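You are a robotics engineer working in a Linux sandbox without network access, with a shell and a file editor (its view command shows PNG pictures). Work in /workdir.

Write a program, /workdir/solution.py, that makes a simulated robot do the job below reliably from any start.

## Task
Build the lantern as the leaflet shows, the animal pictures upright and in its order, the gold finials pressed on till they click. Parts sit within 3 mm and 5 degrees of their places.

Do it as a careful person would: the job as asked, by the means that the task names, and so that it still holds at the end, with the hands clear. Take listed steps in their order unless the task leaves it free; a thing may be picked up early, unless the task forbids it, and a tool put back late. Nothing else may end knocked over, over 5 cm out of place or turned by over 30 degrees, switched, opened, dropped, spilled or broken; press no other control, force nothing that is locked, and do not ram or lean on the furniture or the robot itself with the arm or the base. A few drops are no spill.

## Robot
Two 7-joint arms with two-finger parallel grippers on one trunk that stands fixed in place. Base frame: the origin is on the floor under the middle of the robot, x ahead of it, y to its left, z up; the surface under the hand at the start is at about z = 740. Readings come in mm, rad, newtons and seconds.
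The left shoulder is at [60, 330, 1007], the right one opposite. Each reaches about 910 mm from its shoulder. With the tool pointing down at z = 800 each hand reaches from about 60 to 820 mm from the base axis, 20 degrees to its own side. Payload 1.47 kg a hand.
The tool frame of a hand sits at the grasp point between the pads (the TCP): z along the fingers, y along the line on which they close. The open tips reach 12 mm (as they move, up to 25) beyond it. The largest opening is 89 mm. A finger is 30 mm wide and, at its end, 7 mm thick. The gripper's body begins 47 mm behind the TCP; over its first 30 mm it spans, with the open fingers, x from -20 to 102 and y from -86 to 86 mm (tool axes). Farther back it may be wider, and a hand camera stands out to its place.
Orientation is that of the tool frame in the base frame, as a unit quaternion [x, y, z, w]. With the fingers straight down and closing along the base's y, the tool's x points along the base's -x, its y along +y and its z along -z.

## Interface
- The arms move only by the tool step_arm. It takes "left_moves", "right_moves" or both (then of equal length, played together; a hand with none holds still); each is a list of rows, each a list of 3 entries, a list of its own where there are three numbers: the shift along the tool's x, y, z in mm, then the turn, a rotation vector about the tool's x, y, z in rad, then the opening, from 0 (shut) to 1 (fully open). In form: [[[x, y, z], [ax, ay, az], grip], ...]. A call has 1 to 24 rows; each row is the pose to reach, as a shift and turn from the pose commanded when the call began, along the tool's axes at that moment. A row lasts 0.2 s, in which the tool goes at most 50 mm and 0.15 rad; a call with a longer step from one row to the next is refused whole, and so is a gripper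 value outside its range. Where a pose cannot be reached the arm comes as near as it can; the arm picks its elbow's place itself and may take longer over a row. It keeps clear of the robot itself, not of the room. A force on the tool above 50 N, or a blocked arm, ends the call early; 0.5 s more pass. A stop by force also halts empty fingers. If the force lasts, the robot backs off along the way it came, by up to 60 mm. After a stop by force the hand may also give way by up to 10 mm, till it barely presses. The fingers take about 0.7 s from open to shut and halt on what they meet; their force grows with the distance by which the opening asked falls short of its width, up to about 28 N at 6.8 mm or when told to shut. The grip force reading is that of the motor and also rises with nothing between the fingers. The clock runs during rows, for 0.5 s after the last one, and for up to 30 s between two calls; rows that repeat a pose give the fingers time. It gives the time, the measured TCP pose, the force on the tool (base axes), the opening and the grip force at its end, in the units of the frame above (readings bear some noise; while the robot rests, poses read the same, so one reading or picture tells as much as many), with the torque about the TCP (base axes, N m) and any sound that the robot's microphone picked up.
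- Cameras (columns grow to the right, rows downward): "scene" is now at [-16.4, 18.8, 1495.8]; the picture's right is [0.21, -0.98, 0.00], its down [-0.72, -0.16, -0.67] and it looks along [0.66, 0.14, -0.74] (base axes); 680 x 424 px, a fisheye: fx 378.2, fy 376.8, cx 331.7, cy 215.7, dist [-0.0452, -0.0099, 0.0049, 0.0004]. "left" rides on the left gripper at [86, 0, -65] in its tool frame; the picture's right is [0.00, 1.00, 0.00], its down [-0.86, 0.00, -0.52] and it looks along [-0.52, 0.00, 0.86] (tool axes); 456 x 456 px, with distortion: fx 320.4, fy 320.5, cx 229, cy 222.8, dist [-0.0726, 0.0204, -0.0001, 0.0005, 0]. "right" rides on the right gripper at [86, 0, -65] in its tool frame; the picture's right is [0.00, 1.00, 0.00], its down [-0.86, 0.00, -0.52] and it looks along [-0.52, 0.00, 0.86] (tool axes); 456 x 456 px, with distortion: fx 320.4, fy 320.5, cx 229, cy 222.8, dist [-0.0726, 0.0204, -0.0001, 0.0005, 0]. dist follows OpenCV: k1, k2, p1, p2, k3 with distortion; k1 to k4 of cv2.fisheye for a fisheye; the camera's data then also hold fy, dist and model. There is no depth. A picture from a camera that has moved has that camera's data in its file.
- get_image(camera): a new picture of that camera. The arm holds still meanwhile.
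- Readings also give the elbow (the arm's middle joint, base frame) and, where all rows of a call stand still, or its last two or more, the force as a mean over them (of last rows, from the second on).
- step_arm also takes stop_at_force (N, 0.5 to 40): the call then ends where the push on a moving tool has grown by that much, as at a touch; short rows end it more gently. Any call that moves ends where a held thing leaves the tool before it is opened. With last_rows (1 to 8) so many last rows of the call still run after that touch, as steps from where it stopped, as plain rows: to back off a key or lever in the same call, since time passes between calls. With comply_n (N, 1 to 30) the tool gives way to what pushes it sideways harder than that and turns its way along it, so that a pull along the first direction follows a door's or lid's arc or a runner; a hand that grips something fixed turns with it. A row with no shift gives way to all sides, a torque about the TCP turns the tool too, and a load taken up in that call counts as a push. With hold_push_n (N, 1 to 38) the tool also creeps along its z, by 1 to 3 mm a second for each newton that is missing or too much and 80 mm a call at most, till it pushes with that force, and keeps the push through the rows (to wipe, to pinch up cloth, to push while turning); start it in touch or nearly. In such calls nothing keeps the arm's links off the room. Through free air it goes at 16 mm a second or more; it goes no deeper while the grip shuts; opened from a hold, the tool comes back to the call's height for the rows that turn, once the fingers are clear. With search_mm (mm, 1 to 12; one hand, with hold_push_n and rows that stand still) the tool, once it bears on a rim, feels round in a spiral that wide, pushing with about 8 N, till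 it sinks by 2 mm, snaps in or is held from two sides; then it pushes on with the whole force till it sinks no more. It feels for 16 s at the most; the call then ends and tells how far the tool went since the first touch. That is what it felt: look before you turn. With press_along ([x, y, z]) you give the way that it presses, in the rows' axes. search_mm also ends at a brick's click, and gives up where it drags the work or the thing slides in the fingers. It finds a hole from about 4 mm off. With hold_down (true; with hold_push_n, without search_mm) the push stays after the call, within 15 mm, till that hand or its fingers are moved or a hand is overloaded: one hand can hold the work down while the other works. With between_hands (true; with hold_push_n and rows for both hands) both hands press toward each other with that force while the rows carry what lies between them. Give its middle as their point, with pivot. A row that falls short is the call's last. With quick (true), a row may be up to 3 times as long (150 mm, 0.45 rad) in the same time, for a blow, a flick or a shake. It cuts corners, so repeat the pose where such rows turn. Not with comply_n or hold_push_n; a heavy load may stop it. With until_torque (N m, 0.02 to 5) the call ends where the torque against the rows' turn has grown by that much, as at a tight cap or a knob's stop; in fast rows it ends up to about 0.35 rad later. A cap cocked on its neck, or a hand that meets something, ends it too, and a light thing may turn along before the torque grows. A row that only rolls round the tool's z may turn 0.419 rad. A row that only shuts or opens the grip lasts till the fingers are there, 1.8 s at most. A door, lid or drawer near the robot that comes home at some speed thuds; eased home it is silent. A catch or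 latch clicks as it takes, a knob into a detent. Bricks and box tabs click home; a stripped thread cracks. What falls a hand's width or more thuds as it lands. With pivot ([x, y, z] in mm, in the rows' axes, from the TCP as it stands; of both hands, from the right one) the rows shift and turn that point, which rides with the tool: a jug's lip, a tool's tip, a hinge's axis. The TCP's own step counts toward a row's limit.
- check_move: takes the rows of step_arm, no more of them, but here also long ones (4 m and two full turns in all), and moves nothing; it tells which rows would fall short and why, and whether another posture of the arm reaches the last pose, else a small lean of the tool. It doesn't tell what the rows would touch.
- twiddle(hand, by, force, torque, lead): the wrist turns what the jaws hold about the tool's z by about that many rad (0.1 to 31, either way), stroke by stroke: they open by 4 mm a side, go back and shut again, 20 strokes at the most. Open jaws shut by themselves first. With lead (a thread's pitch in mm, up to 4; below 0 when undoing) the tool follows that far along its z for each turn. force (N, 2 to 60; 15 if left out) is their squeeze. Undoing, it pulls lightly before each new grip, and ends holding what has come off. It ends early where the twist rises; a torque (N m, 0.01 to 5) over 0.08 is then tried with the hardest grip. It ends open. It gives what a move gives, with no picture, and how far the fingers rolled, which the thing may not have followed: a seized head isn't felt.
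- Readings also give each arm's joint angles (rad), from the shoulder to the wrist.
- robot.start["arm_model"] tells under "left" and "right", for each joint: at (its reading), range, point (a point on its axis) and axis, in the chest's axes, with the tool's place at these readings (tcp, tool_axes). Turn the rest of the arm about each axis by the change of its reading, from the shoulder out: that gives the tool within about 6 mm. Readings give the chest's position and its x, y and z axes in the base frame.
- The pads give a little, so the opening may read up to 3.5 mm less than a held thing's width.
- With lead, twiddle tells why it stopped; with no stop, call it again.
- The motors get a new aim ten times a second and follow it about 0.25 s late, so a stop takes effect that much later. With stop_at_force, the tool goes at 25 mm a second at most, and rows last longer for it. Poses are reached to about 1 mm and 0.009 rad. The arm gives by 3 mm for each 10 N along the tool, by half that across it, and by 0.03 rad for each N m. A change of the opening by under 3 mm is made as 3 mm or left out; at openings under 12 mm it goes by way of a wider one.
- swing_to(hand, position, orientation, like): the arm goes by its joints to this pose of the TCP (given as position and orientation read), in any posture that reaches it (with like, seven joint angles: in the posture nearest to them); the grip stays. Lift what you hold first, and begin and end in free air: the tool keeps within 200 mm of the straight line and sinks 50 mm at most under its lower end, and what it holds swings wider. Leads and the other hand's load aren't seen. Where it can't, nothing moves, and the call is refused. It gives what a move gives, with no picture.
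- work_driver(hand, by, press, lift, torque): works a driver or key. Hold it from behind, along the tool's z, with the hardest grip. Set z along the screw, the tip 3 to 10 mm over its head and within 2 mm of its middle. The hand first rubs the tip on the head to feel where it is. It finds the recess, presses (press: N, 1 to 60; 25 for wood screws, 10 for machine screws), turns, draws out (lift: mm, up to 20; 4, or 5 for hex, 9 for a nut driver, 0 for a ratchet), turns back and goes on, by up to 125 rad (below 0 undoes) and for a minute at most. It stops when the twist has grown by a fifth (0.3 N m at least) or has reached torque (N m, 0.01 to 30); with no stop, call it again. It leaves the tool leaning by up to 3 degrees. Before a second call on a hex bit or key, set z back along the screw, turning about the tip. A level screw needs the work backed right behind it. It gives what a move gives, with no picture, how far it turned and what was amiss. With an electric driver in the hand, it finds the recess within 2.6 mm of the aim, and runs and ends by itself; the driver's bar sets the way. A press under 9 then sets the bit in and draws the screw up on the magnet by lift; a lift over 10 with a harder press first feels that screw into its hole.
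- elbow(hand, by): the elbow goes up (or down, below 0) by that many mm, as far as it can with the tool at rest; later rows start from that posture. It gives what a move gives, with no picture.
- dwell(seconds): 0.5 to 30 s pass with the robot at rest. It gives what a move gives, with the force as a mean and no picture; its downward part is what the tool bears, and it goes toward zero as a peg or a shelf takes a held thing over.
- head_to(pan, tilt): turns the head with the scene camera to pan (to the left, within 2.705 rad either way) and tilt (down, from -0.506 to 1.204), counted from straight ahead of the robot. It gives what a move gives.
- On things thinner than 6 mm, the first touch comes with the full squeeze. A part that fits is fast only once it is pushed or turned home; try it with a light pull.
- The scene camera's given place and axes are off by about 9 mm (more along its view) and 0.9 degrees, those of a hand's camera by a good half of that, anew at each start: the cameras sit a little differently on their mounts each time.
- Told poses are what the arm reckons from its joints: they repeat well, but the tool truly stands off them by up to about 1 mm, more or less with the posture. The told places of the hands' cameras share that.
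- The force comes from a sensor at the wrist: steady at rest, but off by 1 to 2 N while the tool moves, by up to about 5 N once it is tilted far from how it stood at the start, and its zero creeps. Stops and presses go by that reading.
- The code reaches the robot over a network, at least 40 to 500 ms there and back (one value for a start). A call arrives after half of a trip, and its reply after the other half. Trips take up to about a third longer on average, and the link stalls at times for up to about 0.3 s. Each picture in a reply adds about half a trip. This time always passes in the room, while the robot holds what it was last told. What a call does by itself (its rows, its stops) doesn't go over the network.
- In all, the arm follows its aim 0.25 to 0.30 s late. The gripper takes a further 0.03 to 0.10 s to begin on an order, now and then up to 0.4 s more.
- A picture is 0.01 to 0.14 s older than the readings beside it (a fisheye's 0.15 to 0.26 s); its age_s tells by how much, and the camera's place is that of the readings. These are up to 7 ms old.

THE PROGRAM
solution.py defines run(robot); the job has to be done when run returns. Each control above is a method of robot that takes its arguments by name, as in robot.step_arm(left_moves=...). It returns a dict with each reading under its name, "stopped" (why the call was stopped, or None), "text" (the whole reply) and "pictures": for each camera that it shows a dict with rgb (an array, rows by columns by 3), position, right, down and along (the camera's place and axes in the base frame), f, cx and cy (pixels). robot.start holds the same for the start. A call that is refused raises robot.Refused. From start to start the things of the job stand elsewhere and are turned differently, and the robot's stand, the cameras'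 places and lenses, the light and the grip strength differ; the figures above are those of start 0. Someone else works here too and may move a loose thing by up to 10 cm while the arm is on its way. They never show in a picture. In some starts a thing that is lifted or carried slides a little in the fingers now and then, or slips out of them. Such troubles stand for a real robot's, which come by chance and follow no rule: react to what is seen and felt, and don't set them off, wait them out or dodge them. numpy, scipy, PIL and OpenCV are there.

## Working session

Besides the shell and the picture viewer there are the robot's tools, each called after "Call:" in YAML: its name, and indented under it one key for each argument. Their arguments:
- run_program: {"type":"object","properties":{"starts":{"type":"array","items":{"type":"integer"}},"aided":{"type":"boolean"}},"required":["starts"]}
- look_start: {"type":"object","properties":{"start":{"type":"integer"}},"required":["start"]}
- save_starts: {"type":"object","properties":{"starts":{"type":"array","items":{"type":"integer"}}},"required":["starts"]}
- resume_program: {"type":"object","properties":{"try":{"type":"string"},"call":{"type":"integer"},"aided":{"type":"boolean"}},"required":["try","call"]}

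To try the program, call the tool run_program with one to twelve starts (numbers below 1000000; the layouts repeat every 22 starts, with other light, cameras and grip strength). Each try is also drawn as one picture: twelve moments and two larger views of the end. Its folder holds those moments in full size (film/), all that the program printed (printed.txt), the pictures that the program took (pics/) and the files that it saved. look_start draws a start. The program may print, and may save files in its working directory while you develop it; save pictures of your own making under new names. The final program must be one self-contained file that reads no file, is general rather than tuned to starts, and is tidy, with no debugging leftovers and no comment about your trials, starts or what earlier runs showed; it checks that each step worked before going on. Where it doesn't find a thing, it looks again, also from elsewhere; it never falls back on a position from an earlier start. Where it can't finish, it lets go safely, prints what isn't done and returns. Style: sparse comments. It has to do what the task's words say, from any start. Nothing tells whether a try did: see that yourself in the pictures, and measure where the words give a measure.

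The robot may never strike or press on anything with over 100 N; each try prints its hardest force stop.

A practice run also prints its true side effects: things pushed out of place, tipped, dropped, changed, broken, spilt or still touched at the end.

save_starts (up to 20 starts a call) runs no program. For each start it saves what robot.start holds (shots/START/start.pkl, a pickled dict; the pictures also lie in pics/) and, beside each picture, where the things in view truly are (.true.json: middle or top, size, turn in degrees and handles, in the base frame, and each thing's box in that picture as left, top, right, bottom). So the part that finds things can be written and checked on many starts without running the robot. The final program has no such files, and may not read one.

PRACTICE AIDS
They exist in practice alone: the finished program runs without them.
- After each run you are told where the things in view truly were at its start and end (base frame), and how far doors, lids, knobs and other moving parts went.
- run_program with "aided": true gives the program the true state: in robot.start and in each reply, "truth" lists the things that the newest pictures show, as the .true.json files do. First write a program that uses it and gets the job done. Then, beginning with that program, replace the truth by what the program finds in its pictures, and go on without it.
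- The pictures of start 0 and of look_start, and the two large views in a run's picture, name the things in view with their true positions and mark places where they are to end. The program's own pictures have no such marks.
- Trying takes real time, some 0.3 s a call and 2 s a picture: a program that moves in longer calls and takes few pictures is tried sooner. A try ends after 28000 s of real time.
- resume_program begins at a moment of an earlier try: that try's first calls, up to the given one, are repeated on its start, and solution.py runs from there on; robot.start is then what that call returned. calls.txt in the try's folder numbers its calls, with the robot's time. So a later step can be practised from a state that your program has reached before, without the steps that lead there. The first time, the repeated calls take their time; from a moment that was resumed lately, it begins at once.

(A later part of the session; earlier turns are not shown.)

```bash
cd /workdir/stage && cat c_models.py d_arms.py e_world.py
```

```text
# ---------------------------------------------------------------- the parts

def above(x):
    return np.maximum(x, 0)


def toward(rg, gb, hue, start=0.0, width=0.1):
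    """How far tones lie from `start` of the way to a hue, less what lies off to its side."""
    size = norm(hue)
    along, aside = (rg * hue[0] + gb * hue[1]) / size, np.abs(rg * hue[1] - gb * hue[0]) / size
    return ((along - 2.5 * above(aside - width)) / size - start) / (1 - start)


# Each takes red over green, green over blue and lightness, as logarithms less those of the table.
COLOURS = {
    'dark': lambda rg, gb, light: (1 - np.exp(light)) / 0.55,
    'hole': lambda rg, gb, light: -light,
    'stain': lambda rg, gb, light: above(toward(rg, gb, (-0.02, -0.33), 0.1, 0.2) - above(-gb - 0.5) / 0.2),
    'paper': lambda rg, gb, light: above(np.minimum(toward(rg, gb, (-0.18, -0.18), 0.25), 1) - above(-rg - 0.3) / 0.12
                                         - above(-light - 0.2) / 0.3),
    'sky': lambda rg, gb, light: above(toward(rg, gb, (-0.55, -0.53), 0.5)),
    'wax': lambda rg, gb, light: above(-rg / 0.15 - above(-rg - 0.25) / 0.07 - above(-gb - 0.3) / 0.15
                                       - above(-light - 0.45) / 0.3),
    'red': lambda rg, gb, light: above(rg - 0.4 * above(gb) - 0.08) / 0.55,
    'gold': lambda rg, gb, light: above(toward(rg, gb, (0.08, 0.7), 0.1, 0.15)),
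    'green': lambda rg, gb, light: above(toward(rg, gb, (-0.62, -0.1), 0.15, 0.2)),
    'rabbit': lambda rg, gb, light: above(toward(rg, gb, (-0.01, 0.38), 0.1, 0.06)),
    'cat': lambda rg, gb, light: above(toward(rg, gb, (0.28, 0.45), 0.1, 0.08)),
    'dog': lambda rg, gb, light: above(toward(rg, gb, (-0.38, -0.78), 0.45)),
    'bear': lambda rg, gb, light: above(toward(rg, gb, (0.14, -0.62), 0.4)),
}

PITCH = 52.0
DECK = 28.0
CORNERS = ((1, 1), (1, -1), (-1, 1), (-1, -1))
BASE = Shape('dark', [rounded(73.2, 7.3, (10, 27.2)), rounded(79.9, 10.4, (3.3, 10.1))],
             [block(73, 73, (0, DECK)), block(80, 80, (0, 11))],
             [square(6, 26.4) + (a * PITCH, b * PITCH, 0) for a, b in CORNERS])
CANDLE = Shape('wax', [lathe([(19, 0), (19, 50)])], [block(18, 18, (0, 50)), block(5, 5, (50, 75))],
               creases=[lathe([(19, 50)])])
POST = Shape('red', [corners(block(9, 9, (17, 136))), corners(block(5.6, 5.6, (0, 17))),
                     lathe([(4, 136), (4, 155), (2, 158)], 16)],
             [block(9, 9, (17, 136)), block(5.6, 5.6, (0, 17)), block(4, 4, (136, 158))],
             creases=[square(9, 136)])
SHEET = block(47, 1.5, (0, 96))
PANES = {name: Shape(name, [corners(SHEET)], [SHEET], creases=[square(1, 96) * (47, 1.5, 1)])
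         for name in ('rabbit', 'dog', 'cat', 'bear')}
BARS = [block(42, 6, (0, 22)), block(47, 1.5, (0, 22))]
END = np.array([(42, -6, 22), (42, -1.5, 22), (47, -1.5, 22), (47, 1.5, 22), (42, 1.5, 22), (42, 6, 22)])
RAIL = Shape('red', [corners(b) for b in BARS], BARS, creases=[np.vstack([END, END * (-1, -1, 1)])])
FRAME = Shape('stain', [rounded(66, 7, (0, 10))],
              [block(66, (s * 36, s * 66), (0, 10)) for s in (1, -1)] +
              [block((s * 36, s * 66), 36, (0, 10)) for s in (1, -1)],
              creases=[rounded(65.6, 7, [9.6]), square(36.4, 9.6)])
FINIAL = Shape('gold', [lathe([(9, 0), (9, 17.5), (7.5, 19.5), (5, 22.5), (1.5, 25)])], [block(9, 9, (0, 25))])
ROOF = Shape('green', [np.vstack([square(42, 9), square(42, 12), square(27, 19)]),
                       np.vstack([square(27, 19), square(17, 29)]), np.vstack([square(17, 29), square(11, 38)])],
             [block(35, 35, (0, 9)), block(42, 42, (9, 16)), block(30, 30, (16, 23)), block(20, 20, (23, 33)),
              block(13, 13, (33, 38)), block(10, 10, (38, 61))])

POST_SPACING = 50.0
PANE_SPACING = 120.0
POST_ROW = Shape('red', [POST.points[s] + (k * POST_SPACING, 0, 0) for k in (-1.5, -0.5, 0.5, 1.5) for s in POST.solids[::2]],
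                 [block(84, 9, (0, 158))])


def plain(colour, *blocks):
    return Shape(colour, [corners(b) for b in blocks], blocks)


LEAFLET = plain('paper', block((0, 3), 210, (0, 299)))
CARTON = Shape('red', [corners(block(149, 93, (0, 55)))], [block(156, 100, (0, 60)), block(178, 115, (0, 12))])
PAD = plain('sky', block(155, 106, (0, 10)))
RACK = plain(None, block(108, 25, (0, 26)))
STAND = plain(None, block(118, 25, (0, 20)))
REST = plain(None, block(45, 45, (0, 16)))


def pinch(low, pitch, x=0.0, y=0.0):
    """Tool pose over a standing part, with the fingertips down to the height `low` at (x, y)."""
    height = low + 13 * abs(np.sin(rad(pitch))) + 10 * np.cos(rad(pitch))
    return from_above((x, y, height), 0, rad(pitch)) @ shift(z=-15)


def pinches(low, pitches, cost=0.0, x=0.0, y=0.0):
    return [(cost + abs(p) / 12 + (p < 0), pinch(low, p, x, y)) for p in pitches]


def across(radius, at, pitches):
    """Grips from above on a round part that lies with its x axis up."""
    return [(cost, pose((-radius, 0, at), rot(np.pi / 2 * EY)) @ turn(a * EZ) @ grip)
            for cost, grip in pinches(2.5, pitches) for a in (0, np.pi)]


def slant(radius, at):
    """A grip that suits a round part both lying with its x axis up and standing."""
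    return from_above((1.5 - radius, 0, at), 0, rad(-30)) @ shift(15, 0, -25)


class Kind:
    """A sort of part. Its places are poses on the base; it meets its neighbours `entry` mm above them.

    It goes in with `push` N; if it misses, it catches `ledge` mm above its place or higher.
    `askew` holds the turns, about its own axes at the height `pivot`, that the closing jaws may give it.
    """

    def __init__(self, shape, places, sides, rests, grips, width, opening, entry, ledge, push, askew=(), pivot=0):
        self.shape, self.places, self.rests = shape, places, rests
        self.turns = spun(np.eye(4), 2 * np.pi, sides)
        self.grips = sorted(grips, key=lambda g: g[0])
        self.width, self.opening, self.entry, self.ledge, self.push = width, opening, entry, ledge, push
        self.may_slide = max(b[1, 2] for b in shape.blocks) / 4
        self.topples = shape is POST or shape in PANES.values()
        self.release = min(opening, width + 11)
        self.askew = [(0.0, np.eye(4))] + [(2 + norm(a) / 6, shift(z=pivot) @ turn(rad(a)) @ shift(z=-pivot))
                                           for a in sorted(askew, key=norm)]


def standing(z, period, count):
    return spun(shift(z=TABLE + z), period, count)


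def lying(radius):
    return spun(shift(z=TABLE + radius) @ turn(-np.pi / 2 * EY), 2 * np.pi, 12)


def on_corners(z):
    return [shift(a * PITCH, b * PITCH, z) for a, b in CORNERS]


def on_sides(z):
    """Front, right, back and left."""
    return spun(level((-PITCH, 0, z), np.pi / 2), 2 * np.pi, 4)


END_GRIP = pinch(62, -45, 33)
PANE_GRIPS = (pinches(60, (0, 15, -15)) + pinches(66, (15, 25), 1, 12) + pinches(68, (-15,), 1.5, -15) +
              pinches(62, (0, -10), 1.5, 10) + pinches(72, (-15,), 2, 20) + [(4.75, END_GRIP)] +
              pinches(70, (-30,), 2.5, 32) + pinches(74, (-30,), 5, 42) + pinches(76, (-10,), 5, 14))
KINDS = {
    'candle': Kind(CANDLE, [shift(z=10)], 12, standing(0, 1, 1), pinches(24, (0, 15, -15, 30)), 38, 62, 18, 13, 12),
    'post': Kind(POST, on_corners(11), 4, standing(9, np.pi / 2, 3),
                 pinches(97, (0, 15, -15, 25)) + pinches(110, (15, -15, 25, -25), 1.5), 18, 32, 17, 14, 3.5),
    **{name: Kind(PANES[name], [place], 2, standing(6, np.pi, 12), PANE_GRIPS, 3, 28, 141, 118, 5,
                  [(2.3, 0, 0), (-2.3, 0, 0)])
       for name, place in zip(('rabbit', 'dog', 'cat', 'bear'), on_sides(DECK))},
    'rail': Kind(RAIL, on_sides(124), 2, standing(0, np.pi, 12), pinches(3.5, (0, 15, -15, 25, -25, 35)), 12, 30, 45, 21, 5,
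                 [(a, 0, 0) for a in (12, -12, 22, -22)], 11),
    'frame': Kind(FRAME, [shift(z=147)], 4, standing(16, np.pi / 2, 6),
                  pinches(1, (0,), y=51) + pinches(1, (0,), y=-51), 30, 52, 22, 21, 8),
    'finial': Kind(FINIAL, on_corners(157), 8, lying(9),
                   across(9, 10, (0, 15, -15, 30)) + [(0.0, slant(9, 11)), (1.5, slant(9, 13.5))], 17.5, 34, 12, 10, 8,
                   [(a, 0, b) for a in (0, 25, -25) for b in (0, 10, -10) if a or b], 12.5),
    'roof': Kind(ROOF, [shift(z=148)], 4, standing(0, np.pi / 2, 6),
                 [(cost + a / 45, turn(rad(a) * EZ) @ g) for cost, g in pinches(40, (0, 15, -15, 25)) for a in (0, 45)],
                 20, 44, 9, 8, 6),
}

MOUNT = pose((86, 0, -65), rot(rad(-31.15) * EY) @ rot(rad(90) * EZ))


def reach_of_tips(gap):
    return 25 - 0.003 * max(gap - 24, 0) ** 2


def finger_blocks(gap):
    tip, half = reach_of_tips(gap), gap / 2
    outer = 50 - 0.11 * gap
    links = ((15, 0, 7, 0, 12), (15, 0, 12, 12, 40), (13, 3, 23, 38, 54), (11, 6, 36, 47, 66), (11, 6, outer, 57, 82))
    return [block(x, (s * (half + a), s * (half + b)), (tip - c, tip - d)) for s in (1, -1) for x, a, b, c, d in links]


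def finger_plate(half, end, radius, faces):
    t = np.linspace(0, np.pi / 2, 5)
    arc = np.c_[half - radius + radius * np.cos(t), end - radius + radius * np.sin(t)]
    ring = np.vstack([arc, arc * (-1, 1), [(half, end - 30), (-half, end - 30)]])
    return np.vstack([np.c_[ring[:, 0], np.full(len(ring), y), ring[:, 1]] for y in faces])


PLATES = [finger_plate(14.5, 10.85, 3.3, (44.7, 46.6)), finger_plate(15.6, 12.0, 3.9, (46.6, 51.6))]
OPEN_TIPS = Shape('dark', PLATES + [p * (1, -1, 1) for p in PLATES], [])
KNUCKLES = [block(30, 90, (-40, -12)), block(30, (53.5, 90), (-40, 0)), block(30, (-53.5, -90), (-40, 0))]
BODY = [block(27, 52, (-90, -46)), block(38, 52, (-190, -90)), block((-60, -32), 16, (-120, -82)),
        block((68, 104), 15, (-100, -60)), block((30, 80), 9, (-135, -88))]


def hand_blocks(gap):
    return finger_blocks(gap) + BODY


@lru_cache(None)
def hand_points(gap, spacing):
    """Points on the hand, and how much room each wants."""
    t = np.linspace(0, np.pi / 2, 4)
    arc = np.r_[np.c_[11.6 + 4 * np.cos(t), 4 * np.sin(t) - 4], [(0, 0), (6, 0), (15.6, -8)]]
    tips = np.array([(a * x, b * (gap / 2 + y), reach_of_tips(gap) + z)
                     for x, z in arc for y in (0, 3.5, 7) for a, b in CORNERS])
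    rest = skin([b for b in finger_blocks(gap) if b[1, 2] < reach_of_tips(gap)] + BODY, spacing)
    return np.vstack([tips, rest]), np.r_[np.zeros(len(tips)), np.full(len(rest), 2.0)]


# ---------------------------------------------------------------- arms

class Chain:
    """Forward and inverse kinematics of one arm."""

    def __init__(self, model, chest):
        self.at = np.array(model['at'])
        self.low, self.high = np.array(model['range']).T
        self.points = np.array(model['point']) + chest
        self.axes = np.array([unit(a) for a in model['axis']])
        self.tool = pose(np.array(model['tcp']) + chest, rot(rotvec(np.array(model['tool_axes']).T)))
        self.shoulder = self.points[0]
        self.hand = np.sign(self.axes[0][2])

    def forward(self, q):
        R, t = np.eye(3), np.zeros(3)
        points, axes = np.empty((7, 3)), np.empty((7, 3))
        for i in range(7):
            points[i], axes[i] = R @ self.points[i] + t, R @ self.axes[i]
            R = R @ rot(self.axes[i] * (q[i] - self.at[i]))
            t = points[i] - R @ self.points[i]
        return pose(t, R) @ self.tool, points, axes

    def solve(self, T, q, steps=25):
        """Joint angles for T with the elbow up, the last joint unbounded; None if out of reach."""
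        q = np.array(q, float)
        for i in range(steps):
            now, points, axes = self.forward(q)
            e = np.r_[(pos(T) - pos(now)) / 300, cv2.Rodrigues(T[:3, :3] @ now[:3, :3].T)[0].ravel()]
            if norm(e) < 1e-3 and i > 1:
                return q
            J = np.vstack([np.cross(axes, pos(now) - points).T / 300, axes.T])
            back = J.T @ np.linalg.inv(J @ J.T + 1e-4 * np.eye(6))
            relax = np.zeros(7)
            relax[2] = -0.5 * q[2] * (i < 8)
            dq = back @ (e - J @ relax) + relax
            q += dq * min(1.0, 0.6 / (np.abs(dq).max() + 1e-9))
            q[:6] = np.clip(q[:6], self.low[:6] + 0.03, self.high[:6] - 0.03)
            q[3] = max(q[3], 0.54)
        return None

    def posture(self, T):
        """The usual posture for T; None if that is too far out, or too far across toward the other shoulder."""
        out = pos(T) - 250 * T[:3, 2] - self.shoulder
        if norm(out) > 730 or -np.sign(self.shoulder[1]) * heading(out) > 1.2:
            return None
        q = vec(self.hand * heading(out), 0.3, 0, 1.6, 0, 1.25, 0)
        now = self.forward(q)[0]
        q[6] = -self.hand * wrap(heading(rot(-align(-EZ, T[:3, 2])) @ T[:3, 0]) - yaw_of(now))
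        q = self.solve(T, q)
        if q is None or abs(wrap(q[6])) > self.high[6] - 0.12:
            return None
        return np.r_[q[:6], wrap(q[6])]


class Arm:
    """One arm, and the part that it holds: `grip` is the tool's pose in the part's frame."""

    def __init__(self, bot, name):
        start = bot.robot.start
        self.bot, self.name = bot, name
        self.chain = Chain(start['arm_model'][name], np.array(start['chest position']))
        self.part, self.grip, self.width = None, None, 0.0
        self.read(start)
        self.aim = self.at
        self.opening = min(FULL_GAP, self.gap)

    def read(self, reply):
        self.at = pose(reply[self.name + '_position'],
                       Rotation.from_quat(reply[self.name + '_orientation']).as_matrix())
        self.q = np.array(reply[self.name + '_joint angles'])
        self.gap = reply[self.name + '_finger_gap']
        self.force, self.moment = np.array(reply[self.name + '_force']), np.array(reply[self.name + '_moment'])
        if self.part:
            self.part.T = self.at @ inv(self.grip)

    def check_hold(self):
        if self.part and self.gap < self.width / 2:
            part, self.part, self.aim = self.part, None, self.at
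            raise Lost(part)

    def send(self, poses, **options):
        """One step_arm call through absolute poses; tells why it stopped, if it did."""
        steps = [inv(self.aim) @ T for T in poses]
        grip = float(np.clip(self.opening / FULL_GAP, 0, 1))
        rows = [[pos(S).tolist(), rotvec(S[:3, :3]).tolist(), grip] for S in steps]
        stopped = self.bot.call('step_arm', **{self.name + '_moves': rows}, **options)['stopped']
        self.aim = poses[-1] if options and not stopped else self.at
        return stopped

    def follow(self, poses):
        for k in range(0, len(poses), 24):
            stopped = self.send(poses[k:k + 24])
            if stopped:
                raise Trouble('the %s arm was stopped: %s' % (self.name, stopped))

    def move(self, goal, step=40.0, within=2.0):
        for _ in range(3):
            self.follow(between(self.aim, goal, step))
            distance, bend = apart(self.at, goal)
            if distance < within and bend < 0.015:
                return
        if distance > 4 or bend > 0.04:
            raise Trouble('the %s arm fell %.0f mm short' % (self.name, distance))

    def feel(self, goal, force, step):
        """Go straight down on the goal till something pushes back; tells whether it did."""
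        poses, before = between(raised(goal, self.aim[2, 3] - goal[2, 3]), goal, step), self.force
        for k in range(0, len(poses), 24):
            if self.send(poses[k:k + 24], stop_at_force=force) or self.force[2] - before[2] > force:
                return True
        return False

    def withdraw(self, way):
        """Shift the tool by a vector, slowly at first."""
        goal = shift(*way) @ self.at
        self.send([shift(*(way * k ** 2 / 64)) @ self.aim for k in range(1, 9)])
        if apart(self.at, goal)[0] > 4:
            self.move(goal)

    def swing(self, T, q):
        """Go by the joints to the posture q, which gives T; if that is refused, go the same way in rows."""
        try:
            stopped = self.bot.call('swing_to', hand=self.name, position=pos(T).tolist(), like=q.tolist(),
                                    orientation=Rotation.from_matrix(T[:3, :3]).as_quat().tolist())['stopped']
        except Refusal:
            way = [self.aim] + [self.chain.forward(on)[0] for on in np.linspace(self.q, q, 6)[1:-1]] + [T]
            return self.follow([S for A, B in zip(way, way[1:]) for S in between(A, B, 40)])
        self.aim = self.at if stopped else T
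        if stopped:
            raise Trouble('the %s arm was stopped: %s' % (self.name, stopped))

    def jaws(self, opening):
        if opening != self.opening:
            self.opening = opening
            self.send([self.aim])

    def let_go(self, opening):
        self.part = None
        self.jaws(opening)


class Bot:
    def __init__(self, robot):
        self.robot = robot
        self.arms = Arm(self, 'left'), Arm(self, 'right')
        self.clicks = 0

    def other(self, arm):
        return self.arms[arm is self.arms[0]]

    def call(self, name, **arguments):
        try:
            reply = getattr(self.robot, name)(**arguments)
        except self.robot.Refused as refusal:
            raise Refusal('%s was refused: %s' % (name, refusal)) from None
        self.clicks += len(re.findall(r'heard:.*(?:snap|click)', reply['text']))
        if 'left_position' in reply:
            for arm in self.arms:
                arm.read(reply)
            for arm in self.arms:
                arm.check_hold()
        return reply


# ---------------------------------------------------------------- what stands where

class Thing:
    def __init__(self, shape, T):
        self.shape, self.T, self.home = shape, T, T
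        self.failed = []

    @property
    def middle(self):
        return apply(self.T, self.shape.middle)


class World:
    def __init__(self):
        self.things = []
        self.low, self.high = vec(150, -700), vec(1150, 900)

    def add(self, shape, T):
        self.things.append(Thing(shape, T))
        return self.things[-1]

    def others(self, *without):
        return [(t.shape, t.T) for t in self.things if t not in without]

    def groups(self, *without):
        return [(shape.blocks, T) for shape, T in self.others(*without)]

    def on_table(self, points, margin=0.0):
        return ((points[:, :2] > self.low + margin) & (points[:, :2] < self.high - margin)).all(1)

    def find_table(self, view):
        grid = np.stack(np.meshgrid(np.arange(100, 1300, 4.0), np.arange(-900, 1100, 4.0), [TABLE]), -1)[:, :, 0]
        uv = np.float32(view.project(grid).reshape(grid.shape[:2] + (2,)))
        tones = cv2.blur(cv2.remap(view.tones, uv, None, cv2.INTER_LINEAR, borderValue=(1, 1, 1)), (3, 3))
        wood = (np.abs(tones[..., 0] + tones[..., 1]) < 0.19) & (tones[..., 2] > -0.7)
        _, labels = cv2.connectedComponents(cv2.morphologyEx(np.uint8(wood), cv2.MORPH_OPEN, np.ones((7, 7))))
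        top = labels == 1 + np.argmax(np.bincount(labels.ravel(), minlength=2)[1:])
        x, y = (np.ma.array(grid[..., k], mask=~top) for k in (0, 1))
        self.low = vec(np.percentile(x.min(1).compressed(), 35), np.percentile(y.min(0).compressed(), 30))
        self.high = vec(np.percentile(x.max(1).compressed(), 90), np.percentile(y.max(0).compressed(), 70))

    def fit(self, views, shape, starts, frame, sigma, reach, without=(), close=False):
        """The best fit, and its pose, from starts that may be off by sigma along and about the axes of a frame."""
        views = [v for v in views if v.inside(v.project(apply(starts[0], shape.middle)), -60)[0]] or views
        sights = [Sight(v, shape, self.others(*without), close) for v in views]
        found = []
        for start in starts:
            def moved(x):
                return frame @ nudge(x) @ inv(frame) @ start

            fit = Fit(sights, lambda x: [inv(v.T) @ moved(x) for v in views], sigma, reach)
            found.append((fit, moved(fit.x)))
        return max(found, key=lambda f: f[0].score)

    def slide(self, views, shape, T, reach, without=()):
        """Fit a thing's place and turn on its level."""
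        return self.fit(views, shape, [T], pose(apply(T, shape.middle)), (10, 10, 0, 0, 0, 0.2), reach, without)

    def find(self, views, shape, rests, count=1, near=None, leads=None):
        """(score, pose) for up to `count` things of that shape which aren't known yet, the clearest first."""
        groups = self.groups()
        taken = Boxes(groups)

        def allowed(points):
            free = self.on_table(points)
            for base in (t for t in self.things if t.shape is BASE):
                free &= np.abs(apply(inv(base.T), points)[:, :2]).max(1) > 78
            return free & (near is None or np.hypot(*(points - near[0]).T[:2]) < near[1])

        def distinct(found):
            kept = []
            for score, T in sorted(found, key=lambda f: -f[0]):
                if all(norm(apply(T, shape.middle) - apply(other, shape.middle)) > 20 for _, other in kept):
                    kept.append((score, T))
            return kept

        searches = [Search(view, shape, rests, groups) for view in views]
        hints = []
        for search in searches[:leads]:
            for _, T in distinct(search.candidates(allowed))[:count + 5]:
                contrast, share = np.array([s.correlate(T, 3)[:2] for s in searches]).T
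                hints.append((contrast @ share / (share.sum() + 0.1), T))
        rated = []
        for contrast, T in distinct(hints)[:count + 4]:
            fit, T = self.slide(views, shape, T, 6 * max(s.shrink for s in searches))
            middle = apply(T, [shape.middle])
            if contrast > 0.1 and allowed(middle)[0] and taken.gaps(middle).min() > 6:
                rated.append((contrast * fit.score, T))
        return [found for found in distinct(rated)[:count] if found[0] > 0.05]

    def survey(self, views):
        """Add what stands around the base, the large things first so that they explain their pictures."""
        def place(shape, rests, count=1, leads=None):
            return [self.add(shape, T) for _, T in self.find(views, shape, rests, count, leads=leads)]

        place(LEAFLET, [level((0, 0, TABLE), rad(a)) @ turn(rad(31) * EY) for a in range(-15, 16, 5)], leads=1)
        for shape in (CARTON, PAD):
            place(shape, standing(0, np.pi, 12), leads=1)
        for _, T in self.find(views, POST_ROW, standing(9, np.pi, 24), leads=4):
            self.add(RACK, shift(z=TABLE - T[2, 3]) @ T)
            for k in (-1.5, -0.5, 0.5, 1.5):
                self.add(POST, T @ shift(k * POST_SPACING))
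        panes = [pane for name in ('dog', 'bear', 'cat', 'rabbit') for pane in place(PANES[name], KINDS[name].rests)]
        for a, b in combinations(panes, 2):
            if abs(norm(a.middle - b.middle) - PANE_SPACING) < 15:
                self.add(STAND, level(np.r_[(a.middle + b.middle)[:2] / 2, TABLE], heading(a.middle - b.middle)))
        for frame in place(FRAME, KINDS['frame'].rests):
            self.add(REST, shift(z=TABLE - frame.T[2, 3]) @ frame.T)
        for name, count in (('roof', 1), ('candle', 1), ('rail', 4), ('finial', 4)):
            place(KINDS[name].shape, KINDS[name].rests, count)
```

```bash
cd /workdir/stage && cat f_plan.py
```

```text
# ---------------------------------------------------------------- planning

HOVER = 75.0
LOOK = 25.0


class Hold:
    """An arm with one grip on a part that is, or counts as being, at the pose T."""

    def __init__(self, cost, arm, grip, T):
        self.cost, self.arm, self.grip, self.T = cost, arm, grip, T

    @property
    def tool(self):
        return self.T @ self.grip


class Room:
    """What the arms have to keep clear of just now, and the ways that this leaves them."""

    def __init__(self, world, arms, groups):
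        # A wall runs past the table's right edge, and past the elbow where that stands over its shoulder.
        side = min(world.low[1] - 35, arms[1].chain.shoulder[1] - 135)
        wall = block((-500, 1500), (side - 200, side), (0, 2500))
        self.world, self.arms, self.groups = world, arms, groups
        self.boxes = Boxes(groups + [([wall], np.eye(4))])

    def gaps(self, arm, q, points, radii, enough):
        """Distances of the points on the hand, and of the arm, from the things; and of all from the table."""
        T, joints, _ = arm.chain.forward(q)
        points = apply(T, points)
        limbs = np.array([joints[3], (joints[3] + joints[4]) / 2, joints[4], joints[6]])
        thick = vec(122, 90, 70, 55)
        return (np.r_[self.boxes.gaps(points, radii, enough), self.boxes.gaps(limbs, thick, enough)],
                min((points[:, 2] - radii).min(), (limbs[:, 2] - thick).min()) - TABLE)

    def stance(self, arm, T, gap, rise):
        """The cost of coming down to the tool pose T from `rise` above it."""
        points, radii = hand_points(gap, 6)
        if (apply(T, points)[:, 2] - radii).min() < TABLE + 0.7:
            return np.inf
        q, cost = arm.chain.posture(raised(T, rise)), 0.0
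        for height in (rise, rise / 2, 15, 0):
            q = None if q is None else arm.chain.solve(raised(T, height), q)
            if q is None or abs(q[6]) > arm.chain.high[6] - 0.1:
                return np.inf
            gaps = self.gaps(arm, q, points, radii, 12)[0]
            if gaps.min() < 0.3:
                return np.inf
            cost = max(cost, (above(10 - gaps) ** 2).sum() / 25 + 6 * above(0.85 - q[3]))
        return cost

    def hold(self, kind, arm, grip, T, rise=None):
        """The best way to take a part at T or, coming from `rise` above, to put it there."""
        gap, best = kind.release if rise else kind.opening, Hold(np.inf, arm, grip, T)
        for (cost, askew), S in product(kind.askew[:1] if rise else kind.askew, kind.turns):
            if cost < best.cost:
                there = T @ askew @ S
                lift = TABLE + 1.2 - apply(there @ grip, hand_points(gap, 6)[0])[:, 2].min()
                there = raised(there, lift) if cost and 0 < lift < 6 else there
                cost += self.stance(arm, there @ grip, gap, rise or HOVER)
                best = Hold(cost, arm, grip, there) if cost < best.cost else best
        return best

    def holds(self, kind, T, rise=None, failed=()):
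        """All the workable holds at T, the cheapest first."""
        found = []
        for (cost, grip), arm in product(kind.grips, self.arms):
            found.append(self.hold(kind, arm, grip, T, rise))
            found[-1].cost += cost / 2 + sum(0.7 + 2 * (h.grip is grip) for h in failed if h.arm is arm)
        return sorted((h for h in found if h.cost < np.inf), key=lambda h: h.cost)

    def match(self, kind, holds, T, rise=None, bound=np.inf):
        """The cheapest of the holds that also works at T: the cost of both, that hold and the one at T."""
        best = bound, None, None
        for hold in holds:
            if hold.cost < best[0]:
                other = self.hold(kind, hold.arm, hold.grip, T, rise)
                if hold.cost + other.cost < best[0]:
                    best = hold.cost + other.cost, hold, other
        return best

    def spots(self, kind):
        """Poses in which a part can be set down on the table for a while, those between the arms first."""
        grid = np.array([(x, y, TABLE + 10) for x in np.arange(90, 400, 50) + self.world.low[0]
                         for y in np.arange(self.world.low[1] + 200, self.world.high[1] - 200, 50)])
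        grid = grid[self.boxes.distances(grid).min(0) > norm(kind.shape.points.max(0)[:2]) + 45]
        grid = grid[np.argsort(np.hypot(grid[:, 0] - 400, grid[:, 1]))[:12]]
        return [[shift(x, y) @ rest for rest in kind.rests] for x, y, _ in grid]

    def relay(self, kind, takes, puts):
        """The cost and the four holds for going by way of the table."""
        best = np.inf, None
        for n, poses in enumerate(self.spots(kind)):
            if best[0] < takes[0].cost + puts[0].cost + 2 + 2 * n:
                break
            for T in poses:
                second, put, again = self.match(kind, puts[:4], T, None, best[0] - takes[0].cost)
                if put:
                    first, take, down = self.match(kind, takes[:4], T, HOVER, best[0] - second)
                    best = (first + second, [take, down, again, put]) if take else best
        return best

    def passing(self, kind, giver, receiver):
        """The two holds for passing a pane from one hand's grip to the other's."""
        options = []
        for x in (400, 460):
            T = level((x, 0, TABLE + 180), np.pi / 2 * np.sign(giver.arm.chain.shoulder[1]))
            give = Hold(self.stance(giver.arm, T @ giver.grip, kind.opening, 20), giver.arm, giver.grip, T)
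            beside = Room(self.world, self.arms, self.groups + [(hand_blocks(kind.release), give.tool)])
            options.append([give, beside.hold(kind, receiver.arm, receiver.grip, T)])
        return min(options, key=lambda pair: pair[0].cost + pair[1].cost)

    def handover(self, kind, takes, puts):
        """The cost and the holds for passing a pane, taken by its end, to the other hand and maybe back."""
        best = np.inf, None
        for take, put in product(takes, puts):
            if take.cost + put.cost < best[0] and take.grip[0, 3] > 25:
                helper = [Hold(0.0, arm, END_GRIP, None) for arm in self.arms if arm not in (take.arm, put.arm)]
                hands = [take, *helper, put]
                holds = [take, *(h for a, b in zip(hands, hands[1:]) for h in self.passing(kind, a, b)), put]
                cost = sum(h.cost for h in holds) + 4 * len(helper)
                best = (cost, holds) if cost < best[0] else best
        return best

    def vantage(self, arm, point, distance, lean=0.0, side=0.0, spin=0.0):
        """A tool pose from which the camera looks at the point; `side` and `spin` count from straight outward."""
        out = point - arm.chain.shoulder
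        side += heading(out)
        for back, more in sorted(product((0, 12, 25, 40), range(-120, 121, 30)), key=lambda c: c[0] + abs(c[1]) / 2):
            R = rot(lean * cross(EZ, vec(np.cos(side), np.sin(side), 0)) + rad(back) * unit(cross(out, EZ)))
            camera = pose(point, R) @ from_above((0, 0, 0), heading(out) + spin + rad(more)) @ turn(np.pi / 2 * EZ)
            T = camera @ shift(z=-distance) @ inv(MOUNT)
            q = arm.chain.posture(T)
            if q is not None and q[3] > 0.75 and self.gaps(arm, q, *hand_points(89, 20), 40)[0].min() > 20:
                return T
        return None

    def lifts(self, arm, T, q):
        """Straight ways up from T, or back along the tool: for each its end and the postures on it."""
        inward = unit((arm.chain.shoulder - pos(T)) * (1, 1, 0))
        found = [(T, [q])]
        for height in (60, 130, 200):
            for way in (EZ, EZ + 0.3 * inward, EZ + 0.6 * inward, EZ - T[:3, 2]):
                top, postures = shift(*(height / way[2] * way)) @ T, [q]
                for S in between(T, top, 20) if arm.chain.posture(top) is not None else ():
                    postures.append(None if postures[-1] is None else arm.chain.solve(S, postures[-1]))
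                if len(postures) > 1 and postures[-1] is not None:
                    found.append((top, postures))
        return found

    def route(self, arm, goal, load):
        """A way to the goal: the pose to rise to, the postures to swing through and the pose to sink from."""
        points, radii = hand_points(round(arm.opening), 20)
        points, radii = np.vstack([points, load]), np.r_[radii, np.zeros(len(load))]

        def clearance(postures):
            return min(min(gaps.min(), table) for gaps, table in (self.gaps(arm, q, points, radii, 30) for q in postures))

        def ends(T, q):
            """The roomiest lift to each height, and how much tighter it is than T itself."""
            here, best = min(clearance([q]), 10), {}
            for top, postures in self.lifts(arm, T, q):
                height, room = round(top[2, 3] - T[2, 3]), clearance(postures)
                if room > min(here, 2) - 1 and above(here - room) < best.get(height, (np.inf,))[0] - 1:
                    best[height] = above(here - room), top, postures[-1]
            return here, best

        last = arm.chain.posture(goal)
        if last is None:
            raise Trouble('out of reach for the %s arm' % arm.name)
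        (start, ups), (end, downs) = ends(arm.aim, arm.q), ends(goal, last)
        hubs = [arm.chain.posture(from_above(arm.chain.shoulder + (ahead, -inward * arm.chain.shoulder[1], 130), 0))
                for ahead, inward in ((370, 0.3), (470, 0))]
        best = -np.inf, None
        for hub, (up, down) in product([None] + hubs, sorted(product(ups, downs), key=sum)):
            (loss, A, first), (more, B, _) = ups[up], downs[down]
            postures = [first, arm.chain.posture(B)]
            if hub is not None:
                postures.insert(1, np.r_[hub[:6], (first[6] + postures[1][6]) / 2])
            room = clearance(np.vstack([np.linspace(a, b, 2 + int(np.abs(a - b).max() / 0.05))
                                        for a, b in zip(postures, postures[1:])]))
            if room > min(start, end, 7) - 1 and room - 2 * max(loss, more) > best[0] + 1:
                best = room - 2 * max(loss, more), (A, postures, B)
            if best[0] > 20:
                break
        if best[1] is None:
            raise Trouble('no free way for the %s arm' % arm.name)
        return best[1]


def plan(world, arms, kind, parts, places):
    """Which of the parts to bring to one of the places, and the holds on its way: two for each carry."""
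    rooms = {part: Room(world, arms, world.groups(part)) for part in parts}
    takes = ({arm.part: [Hold(0.0, arm, arm.grip, arm.part.T)] for arm in arms if arm.part} or
             {part: rooms[part].holds(kind, part.T, failed=part.failed) for part in parts})
    parts = sorted((p for p in takes if takes[p]), key=lambda p: takes[p][0].cost)
    best, rise = (np.inf, None), max(kind.entry + LOOK, HOVER)
    for part, T in product(parts, places):
        cost, take, put = rooms[part].match(kind, takes[part], T, rise, best[0])
        best = (cost, (part, [take, put])) if take else best
    if best[0] > 7 and kind.shape not in (POST, FRAME):
        for part, T in product(parts, places):
            puts = rooms[part].holds(kind, T, rise)
            by_way = rooms[part].handover if kind.shape in PANES.values() else rooms[part].relay
            cost, holds = by_way(kind, takes[part], puts) if puts else (np.inf, None)
            if holds:
                best = min(best, (cost + 4, (part, holds)), key=lambda option: option[0])
                break
    if best[1] is None:
        raise Trouble('no grip reaches it')
    return best[1]
```

```bash
cd /workdir/stage && sed -n 1,270p g_job.py
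```

```text
# ---------------------------------------------------------------- looking and getting about

PARKS = {'left': from_above((260, 540, 1100), rad(45)), 'right': from_above((400, -330, 1100), 0)}
OVERVIEW = {'left': ((-200, 450), (60, 420), (100, 90), (-200, 70)), 'right': ((-190, -350), (70, -330))}
WRIST = block(55, 55, (-330, -190))


class Worker:
    def __init__(self, robot):
        self.bot, self.world = Bot(robot), World()
        self.cameras = {name: Camera() for name in ('scene', 'left', 'right')}
        self.unexplored = [([block(2000, 2000, (0, 170))], shift(z=TABLE))]
        self.base, self.built = None, {}

    def look(self, arm=None):
        """A view from an arm's camera or, without one, from the head."""
        name = arm.name if arm else 'scene'
        self.bot.call('dwell', seconds=0.5)
        picture = self.bot.call('get_image', camera=name)['pictures'][name]
        axes = np.column_stack([picture[key] for key in ('right', 'down', 'along')])
        told = arm.at @ MOUNT if arm else pose(picture['position'], rot(rotvec(axes)))
        hands = [(finger_blocks(a.gap + 2.8 * bool(a.part)) + BODY * (a is not arm), a.at) for a in self.bot.arms]
        return View(picture, told, self.cameras[name], hands)

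    def room(self, arm, *without):
        other = self.bot.other(arm)
        return Room(self.world, self.bot.arms, self.world.groups(arm.part, *without) + self.unexplored +
                    [(hand_blocks(other.gap) + [WRIST], other.at)])

    def go(self, arm, goal):
        distance, bend = apart(arm.aim, goal)
        if distance > 10 or bend > 0.06:
            load = apply(arm.part.T, skin(arm.part.shape.blocks, 12)) if arm.part else np.zeros((0, 3))
            A, postures, B = self.room(arm).route(arm, goal, apply(inv(arm.at), np.vstack([load, load - 18 * EZ])))
            if A is not arm.aim:
                arm.move(A, within=5)
            steps = [q for a, b in zip(postures, postures[1:])
                     for q in np.linspace(a, b, 2 + int(np.abs(a - b)[:6].max() / 0.9))[1:]]
            for q in steps[:-1]:
                arm.swing(arm.chain.forward(q)[0], q)
            arm.swing(B, steps[-1])
        if apart(arm.aim, goal)[0] > 2:
            arm.move(goal)

    def park(self, arm):
        self.go(arm, PARKS[arm.name])

    def travel(self, arm, goal):
        other = self.bot.other(arm)
        if not other.part:
            self.park(other)
        self.go(arm, goal)

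    def views_of(self, arm, *aims):
        """Views from those of the vantages that the arm can get to."""
        views = []
        for aim in aims:
            T = self.room(arm).vantage(arm, *aim)
            try:
                if T is not None:
                    self.travel(arm, T)
                    views.append(self.look(arm))
            except Lost:
                raise
            except Trouble as trouble:
                print('skipped a view:', trouble)
        return views

    def overview(self, arm):
        middle = (self.world.low + self.world.high) / 2
        return self.views_of(arm, *[(np.r_[middle + spot, TABLE], 450) for spot in OVERVIEW[arm.name]])

    def scene(self):
        for arm in self.bot.arms:
            self.park(arm)
        return self.look()

    def calibrate(self, arm, views):
        """Find how the camera sits on the hand, from the open fingertips and from the base seen from all round."""
        middle, ring = pos(self.base.T) + DECK * EZ, rad(vec(0, 72, 144, -144, -72))
        views = views + self.views_of(arm, *[(middle + 45 * vec(np.sin(a), np.cos(a), 0), 320, rad(20), a, spin)
                                             for a, spin in zip(ring, rad(vec(0, 70, 130, -130, -70)))])
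        camera, sigma = self.cameras[arm.name], (5, 5, 8, 0.008, 0.008, 0.008)
        tips = [Sight(view, OPEN_TIPS) for view in views[-4:]]
        for sight in tips:
            sight.screens = Boxes([(KNUCKLES, sight.view.told @ inv(MOUNT))])
        first = Fit(tips, lambda x: [inv(MOUNT @ nudge(x))] * len(tips), sigma, 30).x
        camera.fix = nudge(first)
        views = [v for v in views if v.inside(v.project(middle), 20)[0]]
        B = self.world.slide(views, BASE, self.base.T, 22, [self.base])[1]

        def poses(x):
            fix, base = nudge(x[:6]), B @ level(x[6:9], x[9])
            return ([inv(MOUNT @ fix)] * len(tips) +
                    [inv(shift(*off) @ view.told @ fix) @ base for view, off in zip(views, x[10:].reshape(-1, 3))])

        fit = Fit(tips + [Sight(view, BASE) for view in views], poses,
                  sigma + (3, 3, 0.6, 0.01) + (0.35,) * 3 * len(views), 7, first)
        if len(views) < 3 or fit.score < 0.5:
            raise Trouble('the %s camera does not show the base clearly' % arm.name)
        camera.fix, self.base.T = nudge(fit.x[:6]), B @ level((fit.x[6], fit.x[7], 0), fit.x[9])

    def find_base(self, views):
        for view in views:
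            for score, T in self.world.find([view], BASE, standing(0, np.pi / 2, 6)):
                if score > 0.2:
                    return level(pos(T), wrap(yaw_of(T), np.pi / 2))
        raise Trouble('the base is not to be seen')

    def survey(self):
        self.bot.call('head_to', pan=0.15, tilt=0.85)
        self.world.find_table(self.look())
        views = [self.scene()]
        self.world.find_table(views[0])
        self.world.things, self.base = [], None
        for arm in self.bot.arms:
            arm.jaws(FULL_GAP)
            own = self.overview(arm)
            views += own
            self.base = self.base or self.world.add(BASE, self.find_base(views))
            self.calibrate(arm, own)
        head = views[0]
        head.camera.fix = nudge(Fit([Sight(head, BASE)], lambda x: [inv(head.told @ nudge(x)) @ self.base.T],
                                    (5, 5, 8, 0.012, 0.012, 0.012), 15).x)
        self.world.survey(views)
        self.built, self.unexplored = {self.base: np.eye(4)}, []

    def loose(self, kind):
        return [t for t in self.world.things if t.shape is kind.shape and t not in self.built]

    def free_arm(self, point):
        arm = min((a for a in self.bot.arms if not a.part), key=lambda a: norm(point - a.chain.shoulder))
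        arm.jaws(FULL_GAP)
        return arm

    def views_around(self, point):
        point = np.r_[point[:2], TABLE]
        return self.views_of(self.free_arm(point), (point, 420), (point, 420, rad(20), np.pi / 2))

    def sweep(self):
        """Look all over the table for the parts that aren't known."""
        views = [self.scene()]
        for arm in self.bot.arms:
            if not arm.part:
                arm.jaws(FULL_GAP)
                views += self.overview(arm)
        for kind in KINDS.values():
            missing = len(kind.places) - sum(t.shape is kind.shape for t in self.world.things)
            for _, T in self.world.find(views, kind.shape, kind.rests, missing) if missing > 0 else ():
                self.world.add(kind.shape, T)

    def seek(self, kind, part):
        """Look for a part that went astray: first around where it was, then all over the table."""
        self.world.things.remove(part)
        views = self.views_around(part.middle)
        found = views and self.world.find(views, kind.shape, kind.rests, near=(part.middle, 160))
        if found and found[0][0] > 0.1:
            again = self.world.add(kind.shape, found[0][1])
            again.failed = part.failed if norm(again.middle - part.middle) < 20 else []
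        else:
            self.sweep()

    def seek_lantern(self):
        views = self.views_around(pos(self.base.T))
        things, self.world.things = self.world.things, [t for t in self.world.things if t not in self.built]
        try:
            self.shift_lantern(self.find_base(views))
        finally:
            self.world.things = things

    def shift_lantern(self, B):
        for thing, place in self.built.items():
            thing.T = raised(B, TABLE - B[2, 3]) @ place

    def sharpen(self, views, part, T):
        """Of the level poses around T, the one at which most of the part's edges show."""
        sights = [Sight(view, part.shape, self.world.others(part), True) for view in views]
        shifts = apply(turn(yaw_of(views[-1].T) * EZ), np.mgrid[-4:4.1:0.4, -8:8.1:0.4, :1].reshape(3, -1).T)
        middle = pose(apply(T, part.shape.middle))
        turned = [middle @ turn(rad(a) * EZ) @ inv(middle) @ T for a in (0, -2, 2)]
        shown = np.array([sum(sight.evidence(S, shifts) for sight in sights) for S in turned])
        a, k = np.unravel_index(np.argmax(shown), shown.shape)
        return shift(*shifts[k]) @ turned[a]

    def locate(self, kind, part, views):
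        """Measure a loose part, or one in the other hand, from close by."""
        T, middle = part.T, shift(*kind.shape.middle)
        starts, frame, sigma = [T], pose(part.middle), (6, 6, 0.2, 0, 0, 0.15)
        held = any(arm.part is part for arm in self.bot.arms)
        if held:
            starts, frame, sigma = [raised(T, -z) for z in (0, 7, 14)], T @ middle, (1.5, 1.5, 3, 0.01, 0.01, 0.01)
        elif kind.shape in PANES.values():
            frame, sigma = T, (3, 4, 0.2, 0.06, 0, 0.1)
        elif kind.shape is FINIAL:
            starts.append(T @ middle @ turn(np.pi * EX) @ inv(middle))
        T = self.world.fit(views, kind.shape, starts, frame, sigma, 22, [part])[1]
        T = self.sharpen(views, part, T)
        fit, T = self.world.fit(views, kind.shape, [T], frame, np.array(sigma) / 3, 3, [part], True)
        if fit.score < 0.4 or fit.count < 20:
            raise Lost(part)
        return T if held or kind.shape is FINIAL else level(pos(T), yaw_of(T))

    def has_slid(self, arm, height, ledge):
        """Whether a held part that bears at that height has slid down in the fingers and is in, not on the ledge."""
        part, ahead = arm.part, unit(cross(arm.at[:3, 1], EZ))
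        sight = Sight(self.look(arm), part.shape, self.world.others(part), True)
        along, down = np.mgrid[-2.5:2.6:0.25, -2:2.1:0.25].reshape(2, -1, 1)
        inside, caught = (sight.evidence(part.T, along * ahead - (down + slide) * EZ, 0).max()
                          for slide in (height, above(height - ledge - 1)))
        return inside > 1.1 * caught

    def measure_lantern(self, view):
        """The pose of the base as this view and its arm have it; once the frame is on, that counts."""
        top = [t for t in self.built if t.shape is FRAME]
        marks = top or [t for t in self.built if t.shape in (BASE, POST)]
        sights = [Sight(view, t.shape, self.world.others(t), bool(top)) for t in marks]
        B = self.base.T
        fit = Fit(sights, lambda x: [inv(view.T) @ B @ level(x[:3], x[3]) @ self.built[t] for t in marks],
                  (3, 3, 0.5, 0.015), 10)
        if fit.score < 0.35:
            raise Lost(self.base)
        ahead = unit(view.T[:3, 2] * (1, 1, 0))
        depth = B[:3, :3] @ fit.x[:3] @ ahead
        B = B @ level(fit.x[:3], fit.x[3])
        # A low camera tells distance poorly.
        if top and view.T[2, 2] > -0.7 and abs(depth) < 3.5:
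            B = shift(*(-depth * ahead)) @ B
        self.shift_lantern(B)
        return B

    def shows(self, part, view):
        """Whether the view shows a built-in part at its place."""
        middle = shift(*part.shape.middle)
        goal = self.measure_lantern(view) @ self.built[part]
        fit, T = self.world.fit([view], part.shape, [goal], goal @ middle, (1, 1, 1, 0.015, 0.015, 0.02), 5, [part], True)
        distance, bend = apart(T @ middle, goal @ middle)
        return fit.score > 0.5 and distance < 2.5 and bend < 0.06


# ---------------------------------------------------------------- building

# A thin edge or a point gets a few mm in between the shut fingertips; if they sink lower than this, nothing is there.
MISSING = -6.5


class Guess:
    """Where an opening may truly lie, counted from its measured place, after the tries that missed it."""

    spots = np.mgrid[-5:5.1:0.25, -5:5.1:0.25].reshape(2, -1).T

    def __init__(self):
        self.chance = (1 + self.spots ** 2 @ (0.14, 0.22)) ** -3

    def fits(self, offsets):
        return np.exp(-(((self.spots - offsets[..., None, :]) / 1.0) ** 4).sum(-1))

    def best(self):
        return self.spots[np.argmax(self.fits(self.spots) @ self.chance)]

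    def missed(self, offset, end):
        """`end` is 1 or -1 where the part bore on that end of its x axis, else 0."""
        self.chance *= 1 - 0.9 * self.fits(offset)
        if end:
            self.chance *= np.where(end * (offset - self.spots)[:, 0] > 0.6, 1, 0.1)


class Builder(Worker):
    def take(self, kind, part, hold, planned):
```

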